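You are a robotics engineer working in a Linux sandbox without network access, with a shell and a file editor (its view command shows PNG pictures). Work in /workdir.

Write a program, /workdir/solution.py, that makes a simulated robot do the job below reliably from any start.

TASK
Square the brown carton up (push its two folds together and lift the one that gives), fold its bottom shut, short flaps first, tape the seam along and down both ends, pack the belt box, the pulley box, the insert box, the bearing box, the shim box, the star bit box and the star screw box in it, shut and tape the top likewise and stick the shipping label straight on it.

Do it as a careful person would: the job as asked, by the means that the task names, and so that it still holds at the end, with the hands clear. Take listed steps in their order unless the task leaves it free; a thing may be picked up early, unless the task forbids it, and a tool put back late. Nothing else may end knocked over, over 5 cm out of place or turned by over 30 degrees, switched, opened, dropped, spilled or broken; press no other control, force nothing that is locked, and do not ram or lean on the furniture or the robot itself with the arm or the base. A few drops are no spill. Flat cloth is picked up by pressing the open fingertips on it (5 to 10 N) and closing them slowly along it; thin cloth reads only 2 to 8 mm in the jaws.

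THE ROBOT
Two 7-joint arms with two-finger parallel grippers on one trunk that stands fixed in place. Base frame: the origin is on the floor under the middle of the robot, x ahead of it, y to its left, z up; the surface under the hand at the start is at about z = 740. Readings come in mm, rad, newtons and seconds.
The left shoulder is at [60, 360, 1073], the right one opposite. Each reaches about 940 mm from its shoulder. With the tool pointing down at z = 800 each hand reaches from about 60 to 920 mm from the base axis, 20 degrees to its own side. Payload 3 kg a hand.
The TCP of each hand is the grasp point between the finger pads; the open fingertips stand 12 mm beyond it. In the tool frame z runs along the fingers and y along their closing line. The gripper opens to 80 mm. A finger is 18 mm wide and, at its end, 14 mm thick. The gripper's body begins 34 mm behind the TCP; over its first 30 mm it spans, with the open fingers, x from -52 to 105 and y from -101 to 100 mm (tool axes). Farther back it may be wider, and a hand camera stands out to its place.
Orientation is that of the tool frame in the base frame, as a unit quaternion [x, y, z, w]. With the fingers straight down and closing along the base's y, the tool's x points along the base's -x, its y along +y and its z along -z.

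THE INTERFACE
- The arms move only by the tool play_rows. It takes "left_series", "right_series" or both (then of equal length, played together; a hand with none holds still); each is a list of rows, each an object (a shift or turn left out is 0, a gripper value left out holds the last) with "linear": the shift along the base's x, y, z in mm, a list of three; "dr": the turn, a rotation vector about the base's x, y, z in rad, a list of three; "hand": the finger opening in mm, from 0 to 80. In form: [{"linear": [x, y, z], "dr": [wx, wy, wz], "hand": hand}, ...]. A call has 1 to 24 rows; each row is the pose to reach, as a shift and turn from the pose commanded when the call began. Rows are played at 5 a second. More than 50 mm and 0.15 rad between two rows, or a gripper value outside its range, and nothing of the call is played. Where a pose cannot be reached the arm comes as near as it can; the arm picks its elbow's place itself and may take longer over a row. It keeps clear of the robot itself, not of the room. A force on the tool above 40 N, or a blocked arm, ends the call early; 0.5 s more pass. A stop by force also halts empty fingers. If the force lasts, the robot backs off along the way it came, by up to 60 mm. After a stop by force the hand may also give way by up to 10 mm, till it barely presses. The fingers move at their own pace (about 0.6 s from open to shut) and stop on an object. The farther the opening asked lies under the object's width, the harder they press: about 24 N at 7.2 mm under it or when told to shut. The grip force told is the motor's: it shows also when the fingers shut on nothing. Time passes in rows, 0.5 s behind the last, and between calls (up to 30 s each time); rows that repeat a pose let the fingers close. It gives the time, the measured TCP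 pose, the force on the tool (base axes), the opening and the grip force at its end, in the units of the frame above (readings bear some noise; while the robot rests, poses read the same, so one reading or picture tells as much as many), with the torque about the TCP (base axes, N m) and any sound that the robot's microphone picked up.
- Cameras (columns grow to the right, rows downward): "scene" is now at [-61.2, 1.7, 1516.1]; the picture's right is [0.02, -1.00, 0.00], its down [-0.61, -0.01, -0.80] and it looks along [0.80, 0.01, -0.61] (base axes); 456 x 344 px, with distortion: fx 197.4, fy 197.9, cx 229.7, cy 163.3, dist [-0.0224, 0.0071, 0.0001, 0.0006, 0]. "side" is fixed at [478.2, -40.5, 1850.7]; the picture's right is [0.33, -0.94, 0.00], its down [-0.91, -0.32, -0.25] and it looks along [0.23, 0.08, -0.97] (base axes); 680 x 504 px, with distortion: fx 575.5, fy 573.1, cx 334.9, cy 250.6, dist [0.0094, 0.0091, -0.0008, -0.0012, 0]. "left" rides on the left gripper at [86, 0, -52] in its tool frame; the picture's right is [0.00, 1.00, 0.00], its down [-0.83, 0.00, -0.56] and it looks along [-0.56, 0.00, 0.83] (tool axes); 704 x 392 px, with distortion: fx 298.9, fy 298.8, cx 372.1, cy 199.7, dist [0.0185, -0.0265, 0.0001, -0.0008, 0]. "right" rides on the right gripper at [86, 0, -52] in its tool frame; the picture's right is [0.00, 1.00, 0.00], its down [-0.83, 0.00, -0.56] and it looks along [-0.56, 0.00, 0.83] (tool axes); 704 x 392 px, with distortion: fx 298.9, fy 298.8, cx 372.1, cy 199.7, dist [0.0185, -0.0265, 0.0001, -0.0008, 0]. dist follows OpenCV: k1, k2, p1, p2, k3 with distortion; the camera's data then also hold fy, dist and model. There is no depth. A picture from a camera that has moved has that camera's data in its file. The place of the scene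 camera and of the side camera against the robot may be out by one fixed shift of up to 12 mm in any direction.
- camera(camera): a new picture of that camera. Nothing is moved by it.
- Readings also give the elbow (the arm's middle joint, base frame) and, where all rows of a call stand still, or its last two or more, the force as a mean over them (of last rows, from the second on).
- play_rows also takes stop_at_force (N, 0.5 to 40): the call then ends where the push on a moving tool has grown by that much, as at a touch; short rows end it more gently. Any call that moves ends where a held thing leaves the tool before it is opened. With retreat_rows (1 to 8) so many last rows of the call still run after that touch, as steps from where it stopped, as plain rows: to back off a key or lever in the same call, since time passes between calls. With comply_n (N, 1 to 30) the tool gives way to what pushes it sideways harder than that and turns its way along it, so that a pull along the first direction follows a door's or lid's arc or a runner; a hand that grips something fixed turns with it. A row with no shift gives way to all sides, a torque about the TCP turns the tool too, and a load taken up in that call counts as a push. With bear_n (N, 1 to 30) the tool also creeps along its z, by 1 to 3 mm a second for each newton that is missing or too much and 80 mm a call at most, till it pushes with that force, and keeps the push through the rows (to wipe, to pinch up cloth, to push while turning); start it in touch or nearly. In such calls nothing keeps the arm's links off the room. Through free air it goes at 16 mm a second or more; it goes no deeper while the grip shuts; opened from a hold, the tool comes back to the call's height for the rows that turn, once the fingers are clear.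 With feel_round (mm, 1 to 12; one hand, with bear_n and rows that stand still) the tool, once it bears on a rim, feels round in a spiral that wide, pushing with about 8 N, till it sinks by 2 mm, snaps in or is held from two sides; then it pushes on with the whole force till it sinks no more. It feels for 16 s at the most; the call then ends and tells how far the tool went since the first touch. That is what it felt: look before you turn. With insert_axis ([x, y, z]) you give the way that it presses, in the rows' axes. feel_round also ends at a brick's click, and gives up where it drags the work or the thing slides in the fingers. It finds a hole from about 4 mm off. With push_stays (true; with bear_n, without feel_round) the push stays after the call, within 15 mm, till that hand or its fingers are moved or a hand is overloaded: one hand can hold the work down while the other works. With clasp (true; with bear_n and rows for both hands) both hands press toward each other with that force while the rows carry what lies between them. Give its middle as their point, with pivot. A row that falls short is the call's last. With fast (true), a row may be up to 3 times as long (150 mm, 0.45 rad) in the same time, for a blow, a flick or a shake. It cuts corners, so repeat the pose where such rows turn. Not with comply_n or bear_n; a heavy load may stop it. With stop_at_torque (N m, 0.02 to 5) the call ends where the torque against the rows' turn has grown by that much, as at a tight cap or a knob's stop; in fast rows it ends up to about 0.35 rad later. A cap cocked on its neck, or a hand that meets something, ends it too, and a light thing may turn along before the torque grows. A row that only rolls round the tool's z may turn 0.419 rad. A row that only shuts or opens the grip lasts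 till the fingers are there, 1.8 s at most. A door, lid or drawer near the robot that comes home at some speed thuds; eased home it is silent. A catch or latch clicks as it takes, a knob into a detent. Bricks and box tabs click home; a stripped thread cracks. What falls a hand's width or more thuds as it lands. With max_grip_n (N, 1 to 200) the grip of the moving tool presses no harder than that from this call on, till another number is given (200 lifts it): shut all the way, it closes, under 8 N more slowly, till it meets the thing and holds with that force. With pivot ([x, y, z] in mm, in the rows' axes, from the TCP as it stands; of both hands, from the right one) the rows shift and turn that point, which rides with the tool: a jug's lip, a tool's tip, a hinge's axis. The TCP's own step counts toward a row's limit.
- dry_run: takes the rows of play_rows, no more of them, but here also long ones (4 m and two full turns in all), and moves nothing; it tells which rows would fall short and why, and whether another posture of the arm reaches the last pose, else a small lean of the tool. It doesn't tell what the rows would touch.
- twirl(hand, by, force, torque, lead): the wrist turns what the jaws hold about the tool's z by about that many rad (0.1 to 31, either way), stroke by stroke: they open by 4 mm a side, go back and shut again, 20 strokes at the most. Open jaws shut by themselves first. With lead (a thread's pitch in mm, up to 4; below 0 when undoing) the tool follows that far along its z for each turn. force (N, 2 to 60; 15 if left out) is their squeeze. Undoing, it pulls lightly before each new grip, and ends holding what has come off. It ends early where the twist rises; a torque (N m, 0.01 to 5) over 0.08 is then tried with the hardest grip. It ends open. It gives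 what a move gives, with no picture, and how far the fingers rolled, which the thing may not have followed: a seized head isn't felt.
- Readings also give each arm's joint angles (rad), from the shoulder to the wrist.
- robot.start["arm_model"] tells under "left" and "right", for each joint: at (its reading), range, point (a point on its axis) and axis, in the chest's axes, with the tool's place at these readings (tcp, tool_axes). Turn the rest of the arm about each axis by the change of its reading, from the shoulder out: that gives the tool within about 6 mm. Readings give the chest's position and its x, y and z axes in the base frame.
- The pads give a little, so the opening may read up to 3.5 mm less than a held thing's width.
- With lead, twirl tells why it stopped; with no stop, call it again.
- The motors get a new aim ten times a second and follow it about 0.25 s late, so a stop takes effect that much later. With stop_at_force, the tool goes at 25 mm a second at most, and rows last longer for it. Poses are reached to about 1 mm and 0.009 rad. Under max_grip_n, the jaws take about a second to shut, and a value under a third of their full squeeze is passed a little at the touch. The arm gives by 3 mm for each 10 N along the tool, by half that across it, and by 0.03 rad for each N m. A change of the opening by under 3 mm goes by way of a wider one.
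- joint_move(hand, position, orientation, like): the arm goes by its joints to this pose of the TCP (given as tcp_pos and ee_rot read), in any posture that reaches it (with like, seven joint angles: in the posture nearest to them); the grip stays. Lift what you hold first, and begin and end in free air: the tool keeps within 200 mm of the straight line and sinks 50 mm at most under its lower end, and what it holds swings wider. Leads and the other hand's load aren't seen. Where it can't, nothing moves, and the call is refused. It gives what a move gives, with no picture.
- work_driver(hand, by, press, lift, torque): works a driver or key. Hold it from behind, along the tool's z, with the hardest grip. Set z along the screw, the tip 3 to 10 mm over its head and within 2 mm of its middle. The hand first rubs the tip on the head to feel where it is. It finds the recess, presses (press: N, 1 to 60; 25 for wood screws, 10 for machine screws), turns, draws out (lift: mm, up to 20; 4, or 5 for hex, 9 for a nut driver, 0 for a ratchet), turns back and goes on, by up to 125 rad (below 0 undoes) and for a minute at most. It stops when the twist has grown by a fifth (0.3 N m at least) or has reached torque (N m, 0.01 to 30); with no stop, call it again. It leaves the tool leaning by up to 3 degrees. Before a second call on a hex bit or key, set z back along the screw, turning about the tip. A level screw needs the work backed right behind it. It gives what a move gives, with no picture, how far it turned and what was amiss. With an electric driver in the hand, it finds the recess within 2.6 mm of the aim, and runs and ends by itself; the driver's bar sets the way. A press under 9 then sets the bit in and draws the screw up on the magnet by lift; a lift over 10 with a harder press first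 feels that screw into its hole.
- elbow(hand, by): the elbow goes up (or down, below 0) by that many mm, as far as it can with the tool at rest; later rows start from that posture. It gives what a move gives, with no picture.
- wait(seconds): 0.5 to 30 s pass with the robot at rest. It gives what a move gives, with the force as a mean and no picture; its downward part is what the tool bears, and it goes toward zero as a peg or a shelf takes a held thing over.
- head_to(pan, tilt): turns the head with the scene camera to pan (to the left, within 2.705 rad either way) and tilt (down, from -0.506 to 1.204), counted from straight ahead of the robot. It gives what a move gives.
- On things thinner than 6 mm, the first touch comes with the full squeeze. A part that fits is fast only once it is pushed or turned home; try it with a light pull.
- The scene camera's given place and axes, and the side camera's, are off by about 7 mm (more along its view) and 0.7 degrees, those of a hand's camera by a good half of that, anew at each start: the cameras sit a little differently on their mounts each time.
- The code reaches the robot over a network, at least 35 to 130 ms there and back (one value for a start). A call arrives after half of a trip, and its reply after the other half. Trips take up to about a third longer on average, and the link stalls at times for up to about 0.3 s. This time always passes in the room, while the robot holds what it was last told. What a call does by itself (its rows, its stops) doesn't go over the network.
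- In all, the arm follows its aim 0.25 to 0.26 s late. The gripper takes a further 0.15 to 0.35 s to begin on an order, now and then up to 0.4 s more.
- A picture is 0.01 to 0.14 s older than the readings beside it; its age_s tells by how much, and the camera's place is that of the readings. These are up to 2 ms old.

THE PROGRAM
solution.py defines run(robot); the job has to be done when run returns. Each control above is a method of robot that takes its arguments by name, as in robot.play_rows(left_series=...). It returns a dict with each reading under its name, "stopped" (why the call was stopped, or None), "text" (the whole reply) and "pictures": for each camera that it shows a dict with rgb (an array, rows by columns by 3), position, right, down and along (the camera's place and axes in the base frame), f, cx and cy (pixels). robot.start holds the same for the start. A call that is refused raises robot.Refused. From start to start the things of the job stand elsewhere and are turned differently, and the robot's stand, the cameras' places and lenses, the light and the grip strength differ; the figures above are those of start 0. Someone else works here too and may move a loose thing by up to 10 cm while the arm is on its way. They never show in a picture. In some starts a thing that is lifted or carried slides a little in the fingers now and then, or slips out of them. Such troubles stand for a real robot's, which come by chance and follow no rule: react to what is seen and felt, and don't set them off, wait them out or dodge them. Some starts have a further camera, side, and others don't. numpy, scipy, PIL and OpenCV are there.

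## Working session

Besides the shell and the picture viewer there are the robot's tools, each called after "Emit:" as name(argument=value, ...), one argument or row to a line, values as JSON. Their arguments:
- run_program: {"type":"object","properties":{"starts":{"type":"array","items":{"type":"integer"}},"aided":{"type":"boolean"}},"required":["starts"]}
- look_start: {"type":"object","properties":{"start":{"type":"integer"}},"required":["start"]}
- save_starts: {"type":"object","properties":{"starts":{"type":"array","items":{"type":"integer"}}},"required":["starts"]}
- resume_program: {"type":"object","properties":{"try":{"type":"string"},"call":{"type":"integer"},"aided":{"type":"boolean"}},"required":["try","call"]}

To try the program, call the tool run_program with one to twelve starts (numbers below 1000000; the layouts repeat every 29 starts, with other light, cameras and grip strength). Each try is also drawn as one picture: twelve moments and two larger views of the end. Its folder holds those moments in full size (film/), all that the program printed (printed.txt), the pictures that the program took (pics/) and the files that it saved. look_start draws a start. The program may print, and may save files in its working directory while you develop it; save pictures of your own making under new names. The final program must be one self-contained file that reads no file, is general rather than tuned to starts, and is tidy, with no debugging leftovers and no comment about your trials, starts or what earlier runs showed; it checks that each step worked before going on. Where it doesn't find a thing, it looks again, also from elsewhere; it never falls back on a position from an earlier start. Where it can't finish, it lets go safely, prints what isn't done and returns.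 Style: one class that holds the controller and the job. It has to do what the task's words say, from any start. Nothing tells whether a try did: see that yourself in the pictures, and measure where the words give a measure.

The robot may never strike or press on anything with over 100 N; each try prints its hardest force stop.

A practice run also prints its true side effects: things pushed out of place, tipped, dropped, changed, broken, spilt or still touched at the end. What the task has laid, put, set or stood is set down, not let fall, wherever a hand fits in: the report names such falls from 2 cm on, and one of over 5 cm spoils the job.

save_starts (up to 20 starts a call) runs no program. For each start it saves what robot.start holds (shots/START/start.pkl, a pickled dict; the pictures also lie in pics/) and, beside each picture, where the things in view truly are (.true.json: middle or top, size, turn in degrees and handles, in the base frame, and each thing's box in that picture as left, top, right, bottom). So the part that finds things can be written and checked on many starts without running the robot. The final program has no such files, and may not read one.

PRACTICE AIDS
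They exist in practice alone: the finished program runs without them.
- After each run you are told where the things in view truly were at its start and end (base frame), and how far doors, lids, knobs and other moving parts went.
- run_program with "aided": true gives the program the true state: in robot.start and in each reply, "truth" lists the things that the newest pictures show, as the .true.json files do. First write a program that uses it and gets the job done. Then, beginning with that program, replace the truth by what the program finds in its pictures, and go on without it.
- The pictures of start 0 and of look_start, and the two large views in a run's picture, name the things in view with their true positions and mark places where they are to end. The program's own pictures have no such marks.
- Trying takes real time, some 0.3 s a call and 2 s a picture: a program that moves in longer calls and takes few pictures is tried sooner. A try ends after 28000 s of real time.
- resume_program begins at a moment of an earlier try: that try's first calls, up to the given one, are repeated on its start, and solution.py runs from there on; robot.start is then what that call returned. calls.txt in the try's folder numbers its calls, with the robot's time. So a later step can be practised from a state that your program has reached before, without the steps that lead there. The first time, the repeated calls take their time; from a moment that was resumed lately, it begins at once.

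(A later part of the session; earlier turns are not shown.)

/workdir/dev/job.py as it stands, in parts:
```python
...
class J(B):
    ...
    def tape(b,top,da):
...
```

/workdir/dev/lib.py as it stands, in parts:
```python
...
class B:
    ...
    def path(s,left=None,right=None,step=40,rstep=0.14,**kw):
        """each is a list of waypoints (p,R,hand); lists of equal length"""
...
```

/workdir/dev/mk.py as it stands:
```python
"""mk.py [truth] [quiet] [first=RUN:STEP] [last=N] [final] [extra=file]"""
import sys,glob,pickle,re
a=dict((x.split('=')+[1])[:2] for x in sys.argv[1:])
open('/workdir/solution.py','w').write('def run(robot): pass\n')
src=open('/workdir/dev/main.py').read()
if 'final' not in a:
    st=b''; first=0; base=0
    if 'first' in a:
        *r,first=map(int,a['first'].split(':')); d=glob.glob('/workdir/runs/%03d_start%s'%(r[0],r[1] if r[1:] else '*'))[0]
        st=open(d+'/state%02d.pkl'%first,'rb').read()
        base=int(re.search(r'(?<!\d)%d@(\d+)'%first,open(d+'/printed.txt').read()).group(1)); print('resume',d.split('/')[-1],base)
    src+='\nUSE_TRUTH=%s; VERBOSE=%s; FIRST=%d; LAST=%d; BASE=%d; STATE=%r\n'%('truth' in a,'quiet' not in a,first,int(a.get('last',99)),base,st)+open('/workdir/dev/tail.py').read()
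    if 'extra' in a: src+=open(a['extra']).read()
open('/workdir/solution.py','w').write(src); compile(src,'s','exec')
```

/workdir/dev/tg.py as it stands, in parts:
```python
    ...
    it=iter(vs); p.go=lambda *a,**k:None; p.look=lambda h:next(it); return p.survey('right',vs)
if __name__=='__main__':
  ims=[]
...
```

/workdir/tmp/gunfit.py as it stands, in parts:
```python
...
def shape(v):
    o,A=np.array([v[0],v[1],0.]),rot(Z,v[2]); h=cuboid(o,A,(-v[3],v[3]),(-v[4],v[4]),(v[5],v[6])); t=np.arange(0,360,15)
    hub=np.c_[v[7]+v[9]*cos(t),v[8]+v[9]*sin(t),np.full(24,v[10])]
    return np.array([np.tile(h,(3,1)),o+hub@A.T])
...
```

```bash
cd /workdir && cat > dev/sheet.py <<'E'
import sys,glob,cv2,numpy as np
def sheet(files,out,cols,w,labels=None):
    ims=[]
    for i,f in enumerate(files):
        im=cv2.imread(f); im=cv2.resize(im,(w,int(w*im.shape[0]/im.shape[1])),interpolation=cv2.INTER_AREA)
        cv2.putText(im,labels[i] if labels else f.split('/')[-1][:-4],(4,16),0,0.55,(0,255,255),2); ims.append(im)
    h=max(i.shape[0] for i in ims); ims=[np.pad(i,((0,h-i.shape[0]),(0,0),(0,0))) for i in ims]
    while len(ims)%cols: ims.append(ims[0]*0)
    cv2.imwrite(out,np.vstack([np.hstack(ims[i:i+cols]) for i in range(0,len(ims),cols)]))
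if __name__=='__main__':
    d=sys.argv[1]; sheet([glob.glob('%s/pics/%03d_*.png'%(d,int(n)))[0] for n in sys.argv[2:]],'tmp/sheet.png',3,460)
E
ls runs/121_start21/pics | grep png | tr '\n' ' '; ls runs/121_start21/film; sed -n 263,275p runs/121_start21/calls.txt | tr '\n' ';'; sed -n 289,346p runs/121_start21/calls.txt | awk '{printf "%s:%s%s ",$1,$2,substr($4,1,1)}'
```

```text
000_left.png 000_right.png 000_scene.png 000_side.png 005_left.png 008_left.png 011_right.png 014_left.png 018_right.png 022_right.png 027_left.png 029_right.png 039_left.png 041_right.png 064_left.png 066_right.png 092_left.png 094_right.png 097_left.png 099_right.png 110_left.png 112_right.png 123_left.png 125_right.png 144_left.png 146_right.png 150_right.png 155_right.png 161_right.png 172_right.png 195_right.png 235_left.png 237_right.png 241_left.png 243_right.png 260_left.png 262_right.png 265_left.png 267_right.png 278_left.png 280_right.png 290_left.png 292_right.png 299_left.png 303_left.png 318_left.png 320_right.png 324_left.png 327_left.png 330_left.png 341_left.png 344_left.png 347_left.png 358_left.png 361_left.png 364_left.png 375_left.png 378_left.png 381_left.png 392_left.png 395_left.png 398_left.png 403_left.png 407_left.png 424_left.png 428_left.png 444_left.png 448_left.png 465_left.png 469_left.png 485_left.png 489_left.png 492_left.png 509_left.png 513_left.png 528_left.png 533_left.png 546_left.png 548_right.png 559_left.png 561_right.png 580_left.png 582_right.png 586_right.png 590_right.png 596_right.png 604_right.png 626_right.png 662_left.png 664_right.png 667_right.png 719_left.png 721_right.png 00_0s.png
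01_36s.png
02_79s.png
03_140s.png
04_201s.png
05_286s.png
06_402s.png
07_559s.png
08_770s.png
09_899s.png
10_1063s.png
11_1239s.png
263 507.0 s camera;264 508.8 s play_rows;265 510.6 s play_rows;266 512.7 s play_rows;267 518.1 s play_rows;268 519.9 s play_rows;269 521.8 s play_rows;270 523.2 s play_rows;271 524.6 s play_rows;272 525.6 s play_rows;273 529.4 s joint_move;274 532.3 s joint_move;275 535.2 s play_rows;289:551.5c 290:559.2p 291:562.2p 292:563.4p 293:564.2p 294:565.4p 295:566.6p 296:568.6p 297:570.5p 298:571.6w 299:571.7c 300:574.1p 301:575.2w 302:575.3c 303:578.3p 304:579.4w 305:579.5c 306:587.8p 307:590.8p 308:592.0p 309:592.8p 310:593.9p 311:596.2p 312:598.2p 313:599.6p 314:600.7w 315:600.8c 316:603.2p 317:604.3w 318:604.4c 319:607.2p 320:608.3w 321:608.4c 322:615.2p 323:618.0p 324:619.2p 325:620.0p 326:621.2p 327:625.7p 328:627.7p 329:629.8p 330:630.9w 331:631.0c 332:634.2p 333:635.2w 334:635.4c 335:638.2p 336:639.3w 337:639.4c 338:645.5p 339:648.5p 340:649.6p 341:650.5p 342:651.6p 343:653.7p 344:655.7p 345:657.8p 346:658.9w 
```

```bash
cd /workdir && python3 dev/sheet.py runs/121_start21 303 318 324 327 341 344 358 361 375 378 392 395
```

```text
(no output)
```

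View /workdir/tmp/sheet.png

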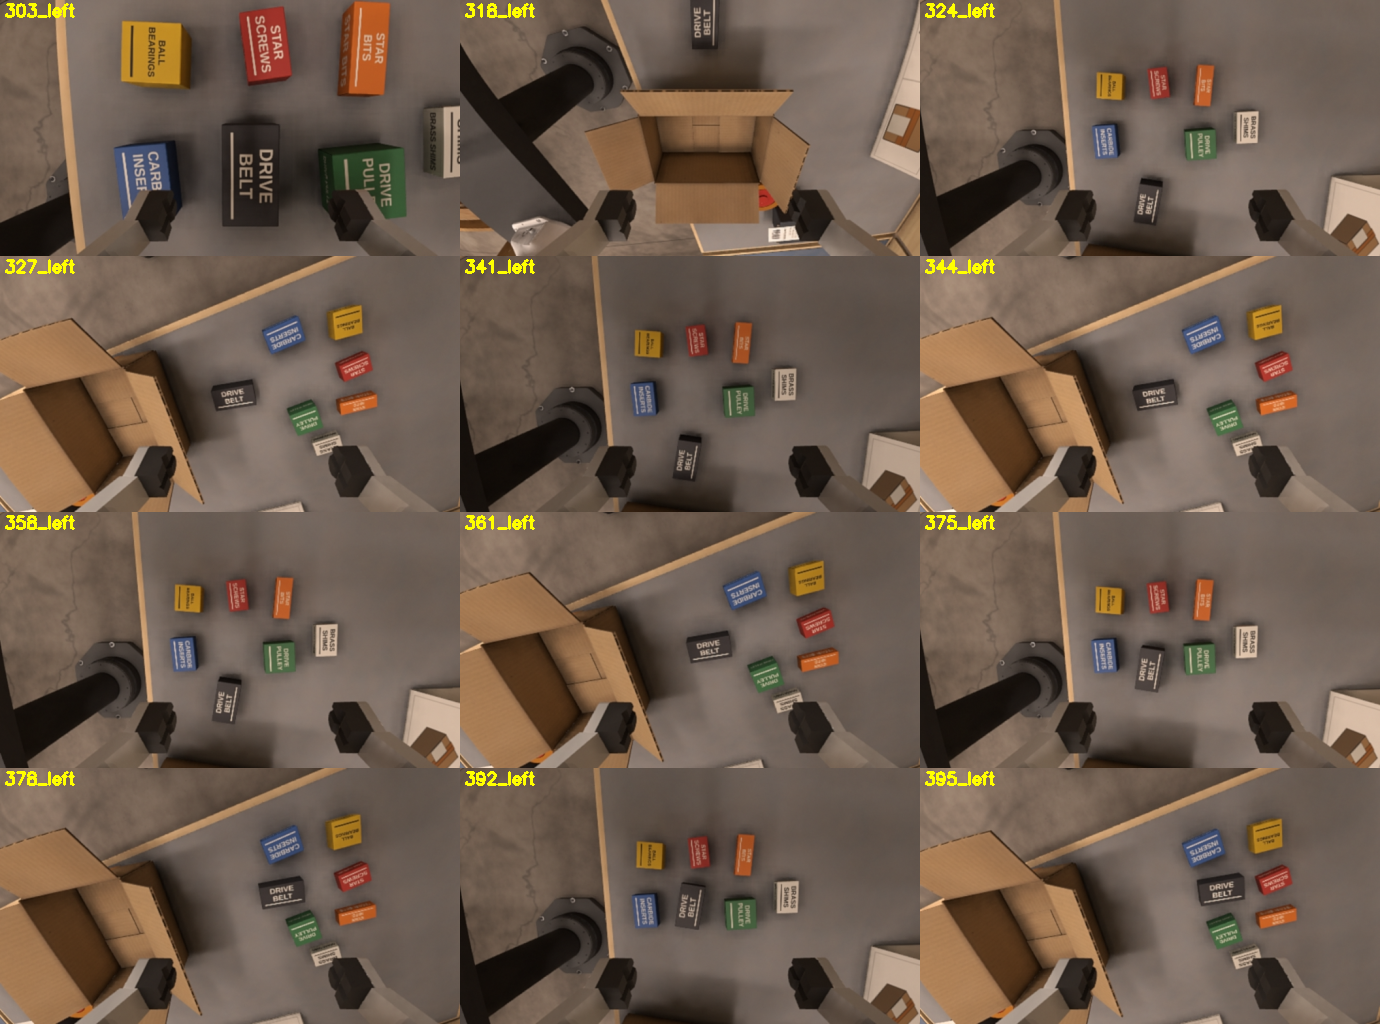

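```bash
cd /workdir && cp solution.py dev/final_121.py && cat > solution.py <<'E'
def run(robot):
    print(robot.start["text"][-900:])
E
```

```text
(no output)
```

Emit:
resume_program(
  try="121_start21",
  call=272,
)

```text
start 21: the program ran to its end; ended at 526 s after 0 calls; force stops 0; side effects: none; picture: runs/122_start21/film.png
truly, at the start (base frame, mm): brown carton middle [725.0, 130.0, 742.0], turned -90.0 degrees; belt box middle [710.0, 320.0, 754.0], turned -92.0 degrees; brown carton inside top [680.0, 130.0, 823.0], turned -90.0 degrees; pulley box middle [800.0, 310.0, 755.0], turned -86.0 degrees; insert box middle [625.0, 315.0, 751.0], turned -87.0 degrees; bearing box middle [640.0, 415.0, 754.0], turned -95.0 degrees; shim box middle [885.0, 340.0, 750.0], turned -88.0 degrees; star bit box middle [805.0, 415.0, 750.0], turned -94.0 degrees; star screw box middle [725.0, 420.0, 751.0], turned -84.0 degrees; shipping label middle [845.0, -380.0, 815.0], turned -90.0 degrees; brown carton left bottom flap middle [638.0, 160.0, 748.0], turned to 0.0 degrees (shut 90.0, open 0.0); brown carton back bottom flap middle [634.0, -30.0, 751.0], turned to 0.0 degrees (shut 90.0, open 0.0); brown carton front bottom flap middle [634.0, 130.0, 742.0], turned to 0.0 degrees (shut 90.0, open 0.0); brown carton left wall middle [725.0, 160.0, 748.0], turned to 2.0 degrees (shut 90.0, open 0.0)
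truly, at the end (base frame, mm): brown carton middle [655.0, -92.0, 792.0], turned 170.0 degrees; belt box middle [702.0, 194.0, 754.0], turned 80.0 degrees; brown carton inside top [669.0, -12.0, 748.0], turned 170.0 degrees; pulley box middle [800.0, 310.0, 755.0], turned -86.0 degrees; insert box middle [625.0, 315.0, 751.0], turned -87.0 degrees; bearing box middle [640.0, 415.0, 754.0], turned -95.0 degrees; shim box middle [885.0, 340.0, 750.0], turned -88.0 degrees; star bit box middle [805.0, 415.0, 750.0], turned -94.0 degrees; star screw box middle [725.0, 420.0, 751.0], turned -84.0 degrees; shipping label middle [845.0, -380.0, 815.0], turned -90.0 degrees; brown carton back top flap middle [686.0, 101.0, 868.0], turned to -51.6 degrees (shut 90.0, open 0.0); brown carton left top flap middle [790.0, -34.0, 878.0], turned to -18.0 degrees (shut 90.0, open 0.0); brown carton right top flap middle [523.0, 14.0, 860.0], turned to -58.8 degrees (shut 90.0, open 0.0); brown carton front top flap middle [649.0, -124.0, 868.0], turned to -52.3 degrees (shut 90.0, open 0.0); brown carton back wall middle [681.0, 69.0, 792.0], turned to 91.4 degrees (shut 90.0, open 0.0); brown carton right wall middle [558.0, 9.0, 792.0], turned to 88.6 degrees (shut 90.0, open 0.0)
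truly, parts that move: brown carton left bottom flap turns from 90 (shut) to 0 (open) degrees: 0 at the start, -6 to 95.1 on the way, 89.7 at the end; brown carton back bottom flap turns from 90 (shut) to 0 (open) degrees: 0 at the start, -41.7 to 90.3 on the way, 90 at the end; brown carton front bottom flap turns from 90 (shut) to 0 (open) degrees: 0 at the start, -44.8 to 90.3 on the way, 90 at the end; brown carton left wall turns from 90 (shut) to 0 (open) degrees: 2 at the start, 2 to 135 on the way, 88.6 at the end; brown carton left top flap turns from 90 (shut) to 0 (open) degrees: 0 at the start, -34.8 to 0 on the way, -18 at the end; brown carton back wall turns from 90 (shut) to 0 (open) degrees: 178 at the start, 45 to 178 on the way, 91.4 at the end; brown carton front top flap turns from 90 (shut) to 0 (open) degrees: 0 at the start, -89.5 to 6.2 on the way, -52.3 at the end; brown carton back top flap turns from 90 (shut) to 0 (open) degrees: 0 at the start, -88.4 to 4.3 on the way, -51.6 at the end
t: 525.6
left_tcp_pos: [676.7, 45.2, 1061.3]
left_ee_rot: [-0.623, 0.738, -0.165, -0.198]
left_contact_force: [-0.6, 0.0, 0.0]
left_torque: [-0.01, 0.06, 0.0]
left_finger_gap: 16.1
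left_gripper_force: 0.0
left_joint angles: [-0.14, 0.469, 0.604, 1.616, 0.29, 1.028, 1.66]
left_elbow: [269.1, 340.0, 1323.0]
right_tcp_pos: [559.4, -398.9, 1099.7]
right_ee_rot: [-0.342, 0.94, -0.002, 0.003]
right_contact_force: [0.6, 0.3, -0.3]
right_torque: [-0.02, 0.03, 0.02]
right_finger_gap: 80.0
right_gripper_force: 0.0
right_joint angles: [-0.972, -0.251, 0.838, 2.178, 0.204, 1.136, -0.934]
right_elbow: [96.3, -304.3, 1394.4]
left joints allow a turn about the tool's z of: [5.934, -0.524]
chest position: [0.3, 0.2, 1073.0]
chest axes: [[1.0, 0.0, -0.0002], [0.0, 1.0, 0.0], [0.0002, 0.0, 1.0]]
head pan, tilt: [0.0, 0.773]
```

```bash
cd /workdir && cp dev/final_121.py solution.py
```

```text
(no output)
```

```bash
cd /workdir && cat > dev/ends.py <<'E'
import sys,glob; sys.path.insert(0,'dev')
from sheet import sheet
import cv2,numpy as np
ds=sorted(glob.glob('runs/%s_start*'%sys.argv[1]),key=lambda d:int(d.split('start')[1]))
def crop(f,box,z,lab):
    im=cv2.imread(f); h,w=im.shape[:2]; im=im[int(box[1]*h):int(box[3]*h),int(box[0]*w):int(box[2]*w)]
    im=cv2.resize(im,z,interpolation=cv2.INTER_CUBIC); cv2.putText(im,lab,(4,16),0,0.55,(0,255,255),2); return im
ims=[crop(sorted(glob.glob(d+'/film/*.png'))[-1],(0,0,1,1),(350,264),d.split('start')[1]) for d in ds]
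while len(ims)%4: ims.append(ims[0]*0)
cv2.imwrite('tmp/ends.png',np.vstack([np.hstack(ims[i:i+4]) for i in range(0,len(ims),4)]))
rows=[]
for d in ds:
    L=[l.split() for l in open(d+'/calls.txt')]; cams=[int(l[0]) for l in L if l[3]=='camera']
    pics=sorted(p for p in glob.glob(d+'/pics/*.png') if '000_' not in p)
    # the first camera call after the longest early gap is the look at the taped bottom
    k=next(i for i in range(1,len(cams)) if cams[i]>150 and cams[i]-cams[i-1]>30)
    rows.append(np.hstack([crop(pics[j],(0.25,0.1,0.8,0.95),(232,200),d.split('start')[1]+n) for j,n in ((k,' bottom'),(-2,' top'))]))
while len(rows)%3: rows.append(rows[0]*0)
cv2.imwrite('tmp/tape.png',np.vstack([np.hstack(rows[i:i+3]) for i in range(0,len(rows),3)]))
E
python3 dev/ends.py 121
```

```text
(no output)
```

View /workdir/tmp/ends.png

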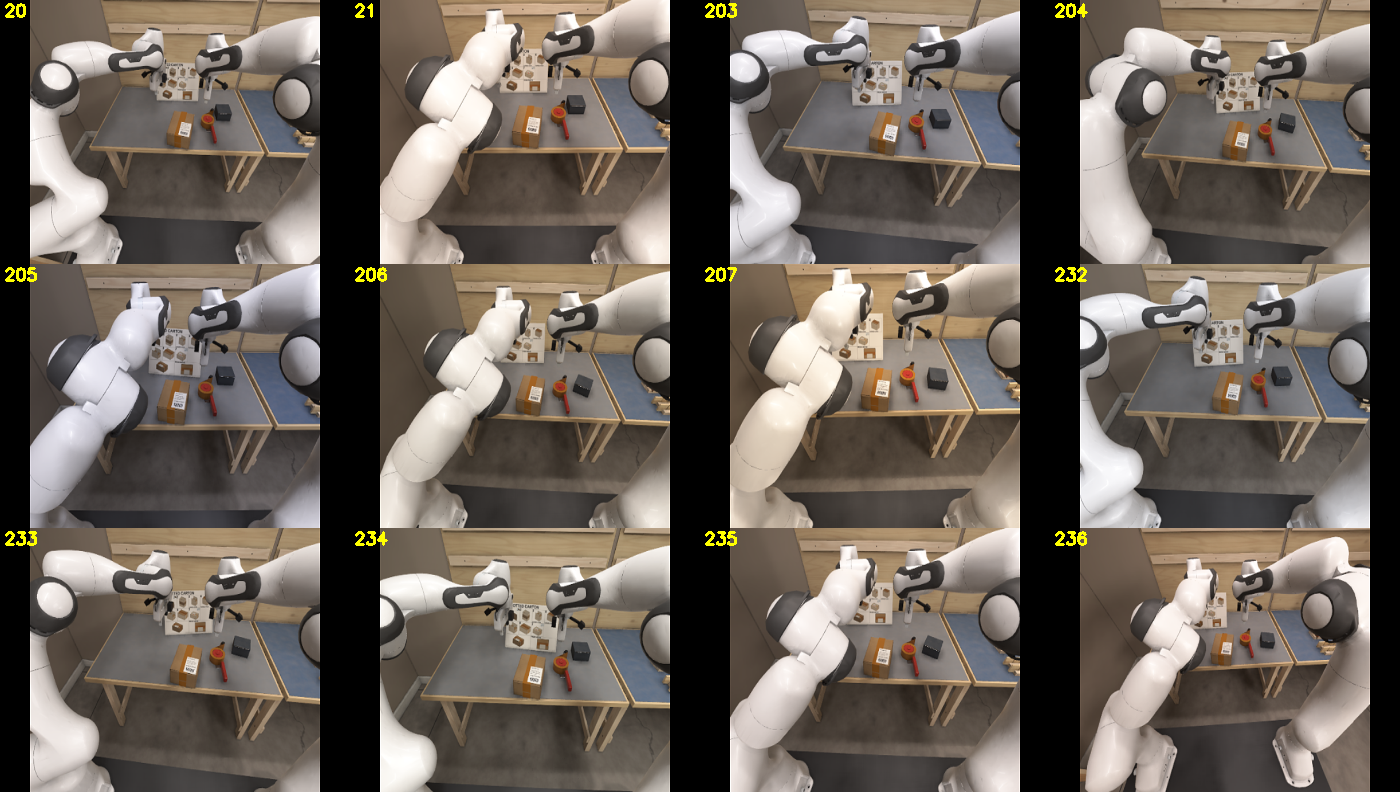

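View /workdir/tmp/tape.png

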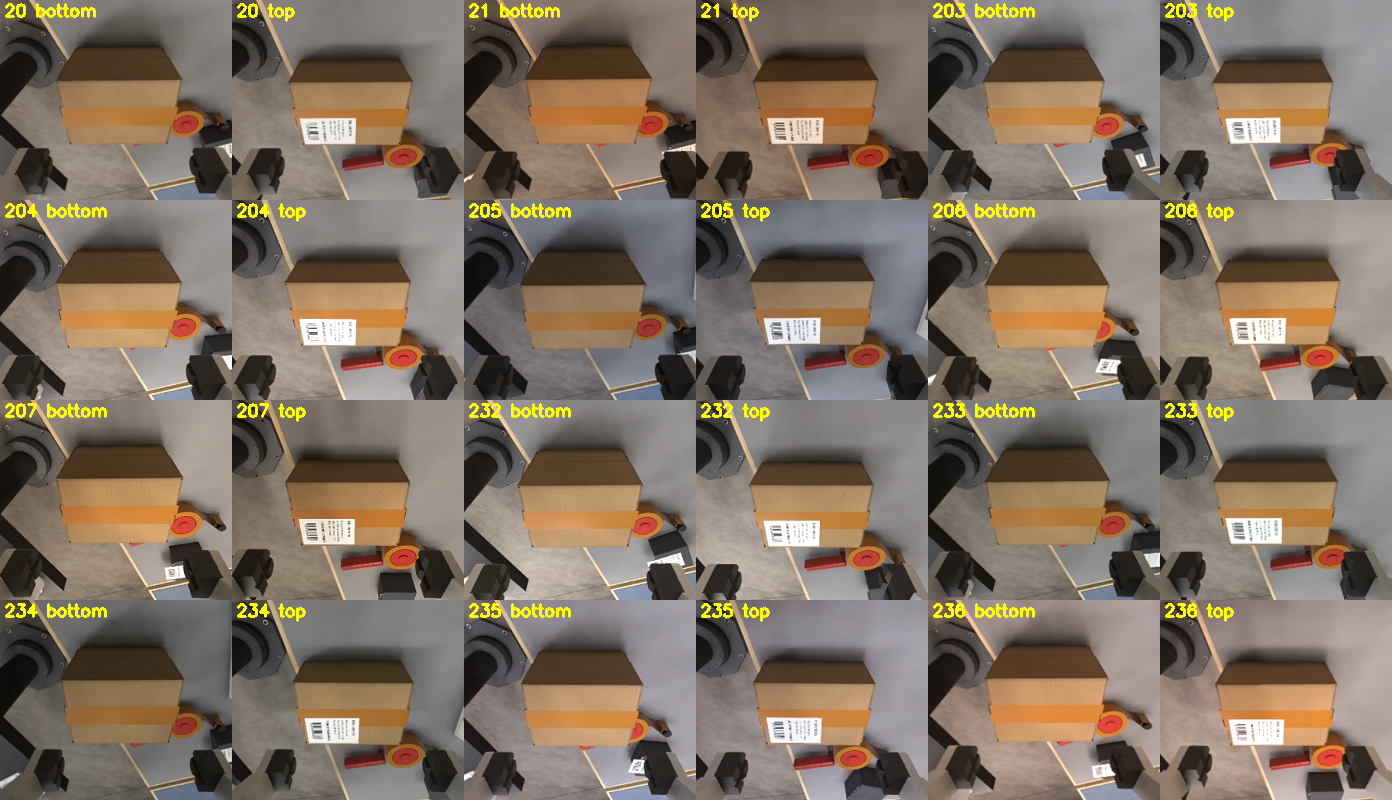

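```bash
cd /workdir && for d in runs/114_start*; do python3 - $d <<'E'
import sys,re
L=open(sys.argv[1]+'/joints.txt').read().splitlines()
e=[(min(float(m.split()[2]) for m in re.findall(r'e\[([^\]]*)\]',l)),l.split()[1]) for l in L]
print(sys.argv[1],'end left elbow',re.findall(r'e\[([^\]]*)\]',L[-1])[0],'lowest',min(e))
E
done; python3 dev/mk.py quiet
```

```text
runs/114_start145 end left elbow  246.  300. 1334. lowest (1019.0, 'turn_over:1214')
runs/114_start146 end left elbow   92.  366. 1396. lowest (1008.0, 'turn_over:1214')
runs/114_start147 end left elbow  312.  432. 1269. lowest (1013.0, 'turn_over:1214')
runs/114_start148 end left elbow  219.  154. 1269. lowest (1017.0, 'turn_over:1214')
runs/114_start149 end left elbow  310.  430. 1273. lowest (1010.0, 'turn_over:1214')
runs/114_start174 end left elbow  216.  158. 1276. lowest (1045.0, 'turn_over:1214')
runs/114_start175 end left elbow  208.  156. 1284. lowest (1020.0, 'turn_over:1214')
runs/114_start176 end left elbow  218.  151. 1268. lowest (1056.0, 'reach:293')
runs/114_start177 end left elbow  318.  428. 1267. lowest (1012.0, 'turn_over:1214')
runs/114_start178 end left elbow  308.  430. 1272. lowest (1012.0, 'turn_over:1214')
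runs/114_start18 end left elbow  212.  160. 1282. lowest (1010.0, 'turn_over:1214')
runs/114_start19 end left elbow  220.  158. 1275. lowest (1083.0, 'reach:293')
```

Emit:
run_program(
  starts=[21,261,262,263,264,265,290,291,292,293,294,22],
)

```text
start 21: the program ran to its end; ended at 1207 s after 659 calls; force stops 0; side effects: none; picture: runs/123_start21/film.png
truly, at the start (base frame, mm): brown carton middle [725.0, 130.0, 742.0], turned -90.0 degrees; belt box middle [710.0, 320.0, 754.0], turned -92.0 degrees; brown carton inside top [680.0, 130.0, 823.0], turned -90.0 degrees; pulley box middle [800.0, 310.0, 755.0], turned -86.0 degrees; insert box middle [625.0, 315.0, 751.0], turned -87.0 degrees; bearing box middle [640.0, 415.0, 754.0], turned -95.0 degrees; shim box middle [885.0, 340.0, 750.0], turned -88.0 degrees; star bit box middle [805.0, 415.0, 750.0], turned -94.0 degrees; star screw box middle [725.0, 420.0, 751.0], turned -84.0 degrees; shipping label middle [845.0, -380.0, 815.0], turned -90.0 degrees; brown carton left bottom flap middle [638.0, 160.0, 748.0], turned to 0.0 degrees (shut 90.0, open 0.0); brown carton back bottom flap middle [634.0, -30.0, 751.0], turned to 0.0 degrees (shut 90.0, open 0.0); brown carton front bottom flap middle [634.0, 130.0, 742.0], turned to 0.0 degrees (shut 90.0, open 0.0); brown carton left wall middle [725.0, 160.0, 748.0], turned to 2.0 degrees (shut 90.0, open 0.0)
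truly, at the end (base frame, mm): brown carton middle [648.0, -87.0, 792.0], turned 170.0 degrees; belt box middle [652.0, -35.0, 757.0], turned 80.0 degrees; brown carton inside top [662.0, -6.0, 748.0], turned 170.0 degrees; pulley box middle [666.0, 37.0, 758.0], turned -10.0 degrees; insert box middle [651.0, -43.0, 782.0], turned 79.0 degrees; bearing box middle [665.0, 34.0, 787.0], turned -10.0 degrees; shim box middle [651.0, -41.0, 803.0], turned 170.0 degrees; star bit box middle [664.0, 31.0, 811.0], turned -10.0 degrees; star screw box middle [651.0, -40.0, 824.0], turned 79.0 degrees; shipping label middle [609.0, -37.0, 845.0], turned -101.0 degrees; brown carton back top flap middle [665.0, 35.0, 843.0], turned to 89.8 degrees (shut 90.0, open 0.0); brown carton front top flap middle [655.0, -47.0, 843.0], turned to 90.0 degrees (shut 90.0, open 0.0); brown carton right top flap middle [590.0, 8.0, 839.0], turned to 89.7 degrees (shut 90.0, open 0.0); brown carton back wall middle [673.0, 75.0, 792.0], turned to 91.7 degrees (shut 90.0, open 0.0); brown carton left top flap middle [730.0, -20.0, 839.0], turned to 89.7 degrees (shut 90.0, open 0.0); brown carton right wall middle [550.0, 14.0, 792.0], turned to 88.3 degrees (shut 90.0, open 0.0)
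truly, parts that move: brown carton left bottom flap turns from 90 (shut) to 0 (open) degrees: 0 at the start, -5.8 to 95.4 on the way, 89.7 at the end; brown carton back bottom flap turns from 90 (shut) to 0 (open) degrees: 0 at the start, -41.8 to 90.3 on the way, 90 at the end; brown carton front bottom flap turns from 90 (shut) to 0 (open) degrees: 0 at the start, -44.7 to 90.3 on the way, 90 at the end; brown carton left wall turns from 90 (shut) to 0 (open) degrees: 2 at the start, 2 to 135 on the way, 88.3 at the end; brown carton back wall turns from 90 (shut) to 0 (open) degrees: 178 at the start, 90.6 to 178 on the way, 91.7 at the end; brown carton left top flap turns from 90 (shut) to 0 (open) degrees: 0 at the start, -36.4 to 96.4 on the way, 89.7 at the end; brown carton right wall turns from 90 (shut) to 0 (open) degrees: 2 at the start, 2 to 135 on the way, 88.3 at the end; brown carton front top flap turns from 90 (shut) to 0 (open) degrees: 0 at the start, -89.5 to 90.3 on the way, 90 at the end
0@0 1@53 2@74 3@101 4@119 5@202 6@225 7@253 8@273 9@292 10@312   #326 pack:1362 ['stopped in row 7 (left hand): the held thing left the tool; the commanded pose is now the measured one']
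FAIL packing the bearing box RuntimeError('stopped in row 7 (left hand): the held thing left the tool; the commanded pose is now the measured one') [('<lambda>', 1491), ('pack', 1362), ('go', 289), ('move', 260)] #326
again 10@331    box v52 (44, 44, 28) [642.1 408.7   2.5   1. ] 0 #346
11@364 12@387   #401 pack:1362 ['stopped in row 7 (left hand): the held thing left the tool; the commanded pose is now the measured one']
FAIL packing the star bit box RuntimeError('stopped in row 7 (left hand): the held thing left the tool; the commanded pose is now the measured one') [('<lambda>', 1491), ('pack', 1362), ('go', 289), ('move', 260)] #401
again 12@406    box v64 (70, 28, 20) [809.9 403.   77.1   1. ] 0 #421
  #427 home_in:556 ['left hand out of reach, approached as far as the arm can: row 12 (row 12: the arm is stretched; short by 9.0 mm and 0.14 rad)']
FAIL packing the star bit box RuntimeError('the left hand did not reach its pose') [('<lambda>', 1491), ('pack', 1358), ('take_box', 1330), ('home_in', 556), ('go', 289), ('move', 260)] #427
  #428 withdraw:1472 ['left hand out of reach, approached as far as the arm can: row 1 (row 1: the arm is stretched; short by 8.0 mm and 0.0 rad)']
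  #429 withdraw:1472 ['left hand out of reach, approached as far as the arm can: row 2 (row 2: the arm is stretched; short by 11.0 mm and 0.0 rad)']
again 12@431    box v70 (70, 28, 20) [809.9 403.   77.1   1. ] 0 #446
13@464 14@484 15@501 16@521 17@601 The carton is packed, taped and labelled.
100@659

start 261: the program ran to its end; ended at 1103 s after 616 calls; force stops 0; side effects: none; picture: runs/123_start261/film.png
truly, at the start (base frame, mm): brown carton middle [679.0, 139.0, 742.0], turned -76.0 degrees; belt box middle [710.0, 320.0, 754.0], turned -92.0 degrees; brown carton inside top [635.0, 128.0, 823.0], turned -76.0 degrees; pulley box middle [809.0, 323.0, 755.0], turned -88.0 degrees; insert box middle [632.0, 320.0, 751.0], turned -75.0 degrees; bearing box middle [608.0, 424.0, 754.0], turned -93.0 degrees; shim box middle [876.0, 266.0, 750.0], turned -94.0 degrees; star bit box middle [792.0, 470.0, 750.0], turned -62.0 degrees; star screw box middle [713.0, 413.0, 751.0], turned -67.0 degrees; shipping label middle [810.0, -419.0, 815.0], turned -85.0 degrees; brown carton left bottom flap middle [586.0, 147.0, 748.0], turned to 0.0 degrees (shut 90.0, open 0.0); brown carton left wall middle [671.0, 169.0, 748.0], turned to 2.0 degrees (shut 90.0, open 0.0); brown carton left top flap middle [756.0, 190.0, 748.0], turned to 0.0 degrees (shut 90.0, open 0.0); brown carton front bottom flap middle [590.0, 117.0, 742.0], turned to 0.0 degrees (shut 90.0, open 0.0); brown carton back bottom flap middle [629.0, -38.0, 751.0], turned to 0.0 degrees (shut 90.0, open 0.0); brown carton front top flap middle [767.0, 162.0, 742.0], turned to 0.0 degrees (shut 90.0, open 0.0)
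truly, at the end (base frame, mm): brown carton middle [651.0, -87.0, 792.0], turned 169.0 degrees; belt box middle [656.0, -41.0, 757.0], turned 79.0 degrees; brown carton inside top [667.0, -7.0, 748.0], turned 169.0 degrees; pulley box middle [672.0, 38.0, 758.0], turned -101.0 degrees; insert box middle [655.0, -40.0, 782.0], turned 77.0 degrees; bearing box middle [671.0, 35.0, 787.0], turned -101.0 degrees; shim box middle [657.0, -45.0, 803.0], turned 167.0 degrees; star bit box middle [669.0, 32.0, 811.0], turned -101.0 degrees; star screw box middle [657.0, -43.0, 824.0], turned 78.0 degrees; shipping label middle [615.0, -36.0, 845.0], turned -102.0 degrees; brown carton front top flap middle [658.0, -47.0, 843.0], turned to 90.0 degrees (shut 90.0, open 0.0); brown carton back top flap middle [674.0, 34.0, 843.0], turned to 89.8 degrees (shut 90.0, open 0.0); brown carton right top flap middle [597.0, 7.0, 839.0], turned to 89.8 degrees (shut 90.0, open 0.0); brown carton left top flap middle [736.0, -21.0, 839.0], turned to 89.7 degrees (shut 90.0, open 0.0); brown carton back wall middle [682.0, 74.0, 792.0], turned to 90.2 degrees (shut 90.0, open 0.0); brown carton right wall middle [557.0, 15.0, 792.0], turned to 89.8 degrees (shut 90.0, open 0.0)
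truly, parts that move: brown carton left bottom flap turns from 90 (shut) to 0 (open) degrees: 0 at the start, -6.6 to 96.2 on the way, 89.7 at the end; brown carton left wall turns from 90 (shut) to 0 (open) degrees: 2 at the start, 2 to 135 on the way, 89.8 at the end; brown carton left top flap turns from 90 (shut) to 0 (open) degrees: 0 at the start, -37.7 to 94.4 on the way, 89.7 at the end; brown carton front bottom flap turns from 90 (shut) to 0 (open) degrees: 0 at the start, -40.8 to 90.3 on the way, 90 at the end; brown carton back bottom flap turns from 90 (shut) to 0 (open) degrees: 0 at the start, -44 to 90.3 on the way, 90 at the end; brown carton front top flap turns from 90 (shut) to 0 (open) degrees: 0 at the start, -89.6 to 90.3 on the way, 90 at the end; brown carton back wall turns from 90 (shut) to 0 (open) degrees: 178 at the start, 89.6 to 178 on the way, 90.2 at the end; brown carton right bottom flap turns from 90 (shut) to 0 (open) degrees: -0 at the start, -6.4 to 96.1 on the way, 89.7 at the end
0@0 1@53 2@74 3@101 4@119 5@201 6@225 7@253 FAIL packing the belt box RuntimeError('the belt box lies too near the carton') [('<lambda>', 1491), ('pack', 1358), ('take_box', 1330), ('home_in', 556), ('<lambda>', 1331)] #267
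again 7@271    box v47 (80, 44, 28) [734.5 250.   90.    0.8] 0 #286
   box v50 (80, 44, 28) [721.5 320.   90.    0.8] 0 #304
8@323 9@342 10@362 11@381 12@401 13@420 14@440 15@457 16@477 17@556 The carton is packed, taped and labelled.
100@616

start 262: the program ran to its end; ended at 1080 s after 593 calls; force stops 0; side effects: none; picture: runs/123_start262/film.png
truly, at the start (base frame, mm): belt box middle [726.0, 313.0, 754.0], turned -77.0 degrees; brown carton inside top [623.0, 98.0, 823.0], turned -91.0 degrees; pulley box middle [816.0, 326.0, 755.0], turned -87.0 degrees; insert box middle [619.0, 280.0, 751.0], turned -105.0 degrees; bearing box middle [601.0, 445.0, 754.0], turned -100.0 degrees; shim box middle [912.0, 330.0, 750.0], turned -75.0 degrees; star bit box middle [831.0, 425.0, 750.0], turned -91.0 degrees; star screw box middle [720.0, 464.0, 751.0], turned -80.0 degrees; shipping label middle [852.0, -417.0, 815.0], turned -106.0 degrees; brown carton back bottom flap middle [575.0, -62.0, 751.0], turned to 0.0 degrees (shut 90.0, open 0.0); brown carton back wall middle [666.0, -63.0, 751.0], turned to 178.0 degrees (shut 90.0, open 0.0); brown carton back top flap middle [758.0, -63.0, 751.0], turned to 0.0 degrees (shut 90.0, open 0.0); red tape gun middle [744.0, -241.0, 769.0], turned 2.0 degrees; brown carton front bottom flap middle [576.0, 98.0, 742.0], turned to 0.0 degrees (shut 90.0, open 0.0); brown carton left bottom flap middle [581.0, 128.0, 748.0], turned to 0.0 degrees (shut 90.0, open 0.0); brown carton left wall middle [668.0, 127.0, 748.0], turned to 2.0 degrees (shut 90.0, open 0.0)
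truly, at the end (base frame, mm): brown carton middle [653.0, -91.0, 792.0], turned 170.0 degrees; belt box middle [658.0, -42.0, 757.0], turned 80.0 degrees; brown carton inside top [668.0, -11.0, 748.0], turned 170.0 degrees; pulley box middle [673.0, 37.0, 758.0], turned -10.0 degrees; insert box middle [660.0, -43.0, 782.0], turned 80.0 degrees; bearing box middle [672.0, 32.0, 787.0], turned -99.0 degrees; shim box middle [658.0, -44.0, 803.0], turned 170.0 degrees; star bit box middle [672.0, 29.0, 811.0], turned -99.0 degrees; star screw box middle [659.0, -45.0, 824.0], turned 80.0 degrees; shipping label middle [618.0, -40.0, 845.0], turned -100.0 degrees; brown carton back top flap middle [673.0, 30.0, 843.0], turned to 89.8 degrees (shut 90.0, open 0.0); brown carton front top flap middle [660.0, -51.0, 843.0], turned to 90.0 degrees (shut 90.0, open 0.0); brown carton right top flap middle [597.0, 3.0, 839.0], turned to 89.7 degrees (shut 90.0, open 0.0); brown carton back wall middle [680.0, 70.0, 792.0], turned to 90.9 degrees (shut 90.0, open 0.0); brown carton left top flap middle [736.0, -24.0, 839.0], turned to 89.7 degrees (shut 90.0, open 0.0); brown carton right wall middle [556.0, 10.0, 792.0], turned to 89.1 degrees (shut 90.0, open 0.0)
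truly, parts that move: brown carton back bottom flap turns from 90 (shut) to 0 (open) degrees: 0 at the start, -41.9 to 90.3 on the way, 89.9 at the end; brown carton back wall turns from 90 (shut) to 0 (open) degrees: 178 at the start, 89.7 to 178 on the way, 90.9 at the end; brown carton back top flap turns from 90 (shut) to 0 (open) degrees: 0 at the start, -91.5 to 90.3 on the way, 89.8 at the end; brown carton front bottom flap turns from 90 (shut) to 0 (open) degrees: 0 at the start, -43.6 to 90.3 on the way, 90 at the end; brown carton left bottom flap turns from 90 (shut) to 0 (open) degrees: 0 at the start, -7.3 to 95.7 on the way, 89.7 at the end; brown carton left wall turns from 90 (shut) to 0 (open) degrees: 2 at the start, 2 to 135 on the way, 89.1 at the end; brown carton left top flap turns from 90 (shut) to 0 (open) degrees: 0 at the start, -38.9 to 96.6 on the way, 89.7 at the end; brown carton front top flap turns from 90 (shut) to 0 (open) degrees: 0 at the start, -87.6 to 90.3 on the way, 90 at the end
0@0 1@53 2@74 3@101 4@119 5@199 6@222 7@250   #264 pack:1362 ['stopped in row 8 (left hand): the held thing left the tool; the commanded pose is now the measured one']
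FAIL packing the belt box RuntimeError('stopped in row 8 (left hand): the held thing left the tool; the commanded pose is now the measured one') [('<lambda>', 1491), ('pack', 1362), ('go', 289), ('move', 260)] #264
again 7@269    box v46 (80, 44, 28) [715.8 307.9 106.    0.8] 0 #284
8@303 9@322 10@342 11@361 12@381 13@400 14@420 15@437 16@457 17@535 The carton is packed, taped and labelled.
100@593

start 263: the program ran to its end; ended at 1142 s after 615 calls; force stops 0; side effects: none; picture: runs/123_start263/film.png
truly, at the start (base frame, mm): brown carton middle [670.0, 127.0, 742.0], turned -70.0 degrees; belt box middle [698.0, 315.0, 754.0], turned -72.0 degrees; brown carton inside top [628.0, 112.0, 823.0], turned -70.0 degrees; pulley box middle [810.0, 304.0, 755.0], turned -91.0 degrees; insert box middle [621.0, 295.0, 751.0], turned -93.0 degrees; bearing box middle [638.0, 415.0, 754.0], turned -118.0 degrees; shim box middle [900.0, 284.0, 750.0], turned -105.0 degrees; star bit box middle [835.0, 425.0, 750.0], turned -76.0 degrees; star screw box middle [724.0, 465.0, 751.0], turned -68.0 degrees; shipping label middle [885.0, -400.0, 815.0], turned -92.0 degrees; brown carton back bottom flap middle [639.0, -55.0, 751.0], turned to 0.0 degrees (shut 90.0, open 0.0); brown carton back wall middle [725.0, -23.0, 751.0], turned to 178.0 degrees (shut 90.0, open 0.0); red tape gun middle [744.0, -241.0, 769.0], turned 2.0 degrees; brown carton front bottom flap middle [584.0, 96.0, 742.0], turned to 0.0 degrees (shut 90.0, open 0.0); brown carton back top flap middle [810.0, 8.0, 751.0], turned to 0.0 degrees (shut 90.0, open 0.0); brown carton left bottom flap middle [577.0, 125.0, 748.0], turned to 0.0 degrees (shut 90.0, open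 0.0)
truly, at the end (base frame, mm): brown carton middle [654.0, -88.0, 792.0], turned 169.0 degrees; belt box middle [666.0, -39.0, 757.0], turned 79.0 degrees; brown carton inside top [670.0, -8.0, 748.0], turned 169.0 degrees; pulley box middle [680.0, 36.0, 758.0], turned -10.0 degrees; insert box middle [665.0, -42.0, 782.0], turned 78.0 degrees; bearing box middle [679.0, 33.0, 787.0], turned -101.0 degrees; shim box middle [665.0, -43.0, 803.0], turned 168.0 degrees; star bit box middle [678.0, 31.0, 811.0], turned -100.0 degrees; star screw box middle [665.0, -42.0, 824.0], turned 168.0 degrees; shipping label middle [618.0, -36.0, 845.0], turned -101.0 degrees; brown carton front top flap middle [662.0, -48.0, 843.0], turned to 90.1 degrees (shut 90.0, open 0.0); brown carton back top flap middle [677.0, 33.0, 843.0], turned to 89.9 degrees (shut 90.0, open 0.0); brown carton right top flap middle [600.0, 7.0, 839.0], turned to 89.8 degrees (shut 90.0, open 0.0); brown carton left top flap middle [739.0, -22.0, 839.0], turned to 89.8 degrees (shut 90.0, open 0.0); brown carton back wall middle [685.0, 73.0, 792.0], turned to 90.6 degrees (shut 90.0, open 0.0); brown carton right wall middle [560.0, 15.0, 792.0], turned to 89.4 degrees (shut 90.0, open 0.0)
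truly, parts that move: brown carton back bottom flap turns from 90 (shut) to 0 (open) degrees: 0 at the start, -42.8 to 90.3 on the way, 90 at the end; brown carton back wall turns from 90 (shut) to 0 (open) degrees: 178 at the start, 45 to 178 on the way, 90.6 at the end; brown carton front bottom flap turns from 90 (shut) to 0 (open) degrees: 0 at the start, -43.1 to 90.3 on the way, 90 at the end; brown carton back top flap turns from 90 (shut) to 0 (open) degrees: 0 at the start, -89.1 to 90.3 on the way, 89.9 at the end; brown carton left bottom flap turns from 90 (shut) to 0 (open) degrees: 0 at the start, -6.6 to 95.2 on the way, 89.7 at the end; brown carton left wall turns from 90 (shut) to 0 (open) degrees: 2 at the start, 2 to 135 on the way, 89.4 at the end; brown carton left top flap turns from 90 (shut) to 0 (open) degrees: 0 at the start, -36.5 to 95.4 on the way, 89.8 at the end; brown carton front top flap turns from 90 (shut) to 0 (open) degrees: 0 at the start, -89.8 to 90.3 on the way, 90.1 at the end
0@0 1@53 2@74 3@101 4@119 5@200 6@224 7@252 8@272 9@291 10@311 11@330 12@353 13@372   #386 pack:1362 ['stopped in row 11 (left hand): the held thing left the tool; the commanded pose is now the measured one']
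FAIL packing the star screw box RuntimeError('stopped in row 11 (left hand): the held thing left the tool; the commanded pose is now the measured one') [('<lambda>', 1491), ('pack', 1362), ('go', 289), ('move', 260)] #386
again 13@391    box v59 (52, 34, 22) [708.3 410.2  92.8   1. ] 0 #406
14@425 15@442 16@462 17@541 FAIL the label Refused('it found no way there; nothing moved') [('stick_label', 1449), ('take_label', 1400), ('swing', 304), ('f', 1528), ('call', 67)] #547
again 17@549 The carton is packed, taped and labelled.
100@614

start 264: the program ran to its end; ended at 1119 s after 604 calls; force stops 0; side effects: none; picture: runs/123_start264/film.png
truly, at the start (base frame, mm): brown carton middle [653.0, 141.0, 742.0], turned -78.0 degrees; belt box middle [735.0, 332.0, 754.0], turned -92.0 degrees; brown carton inside top [610.0, 132.0, 823.0], turned -78.0 degrees; pulley box middle [810.0, 327.0, 755.0], turned -100.0 degrees; insert box middle [637.0, 314.0, 751.0], turned -99.0 degrees; bearing box middle [648.0, 459.0, 754.0], turned -97.0 degrees; shim box middle [885.0, 427.0, 750.0], turned -105.0 degrees; star bit box middle [804.0, 414.0, 750.0], turned -122.0 degrees; star screw box middle [737.0, 419.0, 751.0], turned -96.0 degrees; shipping label middle [757.0, -399.0, 815.0], turned -118.0 degrees; brown carton back wall middle [686.0, -15.0, 751.0], turned to 178.0 degrees (shut 90.0, open 0.0); red tape gun middle [744.0, -241.0, 769.0], turned 2.0 degrees; brown carton back bottom flap middle [596.0, -34.0, 751.0], turned to 0.0 degrees (shut 90.0, open 0.0); brown carton back top flap middle [775.0, 3.0, 751.0], turned to 0.0 degrees (shut 90.0, open 0.0); brown carton front bottom flap middle [564.0, 123.0, 742.0],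 turned to 0.0 degrees (shut 90.0, open 0.0); brown carton front top flap middle [743.0, 160.0, 742.0], turned to 0.0 degrees (shut 90.0, open 0.0)
truly, at the end (base frame, mm): brown carton middle [652.0, -91.0, 792.0], turned 168.0 degrees; belt box middle [659.0, -42.0, 757.0], turned 78.0 degrees; brown carton inside top [669.0, -10.0, 748.0], turned 168.0 degrees; pulley box middle [674.0, 31.0, 758.0], turned -101.0 degrees; insert box middle [658.0, -46.0, 782.0], turned 77.0 degrees; bearing box middle [674.0, 29.0, 787.0], turned -101.0 degrees; shim box middle [660.0, -47.0, 803.0], turned 78.0 degrees; star bit box middle [673.0, 27.0, 811.0], turned -102.0 degrees; star screw box middle [659.0, -45.0, 824.0], turned 168.0 degrees; shipping label middle [616.0, -39.0, 845.0], turned -101.0 degrees; brown carton front top flap middle [660.0, -51.0, 843.0], turned to 90.0 degrees (shut 90.0, open 0.0); brown carton back top flap middle [672.0, 31.0, 843.0], turned to 89.8 degrees (shut 90.0, open 0.0); brown carton right top flap middle [597.0, 5.0, 839.0], turned to 89.7 degrees (shut 90.0, open 0.0); brown carton left top flap middle [736.0, -25.0, 839.0], turned to 89.7 degrees (shut 90.0, open 0.0); brown carton back wall middle [681.0, 71.0, 792.0], turned to 91.7 degrees (shut 90.0, open 0.0); red tape gun middle [709.0, -239.0, 769.0], turned 2.0 degrees
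truly, parts that move: brown carton back wall turns from 90 (shut) to 0 (open) degrees: 178 at the start, 90.5 to 178 on the way, 91.7 at the end; brown carton back bottom flap turns from 90 (shut) to 0 (open) degrees: 0 at the start, -42.2 to 90.3 on the way, 90 at the end; brown carton back top flap turns from 90 (shut) to 0 (open) degrees: 0 at the start, -89.6 to 90.3 on the way, 89.8 at the end; brown carton front bottom flap turns from 90 (shut) to 0 (open) degrees: 0 at the start, -44.5 to 90.3 on the way, 90 at the end; brown carton front top flap turns from 90 (shut) to 0 (open) degrees: 0 at the start, -89.1 to 90.3 on the way, 90 at the end; brown carton left bottom flap turns from 90 (shut) to 0 (open) degrees: 0 at the start, -7.1 to 95.9 on the way, 89.7 at the end; brown carton left wall turns from 90 (shut) to 0 (open) degrees: 2 at the start, 2 to 135 on the way, 88.3 at the end; brown carton left top flap turns from 90 (shut) to 0 (open) degrees: 0 at the start, -37 to 96.1 on the way, 89.7 at the end
0@0 1@53 2@74 3@101 4@119 5@212 6@236 7@264 8@285 9@304 10@324 11@343 12@363 13@382   #396 pack:1362 ['stopped in row 19 (left hand): the held thing left the tool; the commanded pose is now the measured one']
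FAIL packing the star screw box RuntimeError('stopped in row 19 (left hand): the held thing left the tool; the commanded pose is now the measured one') [('<lambda>', 1491), ('pack', 1362), ('go', 289), ('move', 260)] #396
again 13@401    box v58 (52, 34, 22) [673.8 312.5 144.9   1. ] 0 #416
14@435 15@452 16@472 17@548 The carton is packed, taped and labelled.
100@604

start 265: the program ran to its end; ended at 1078 s after 564 calls; force stops 0; side effects: none; picture: runs/123_start265/film.png
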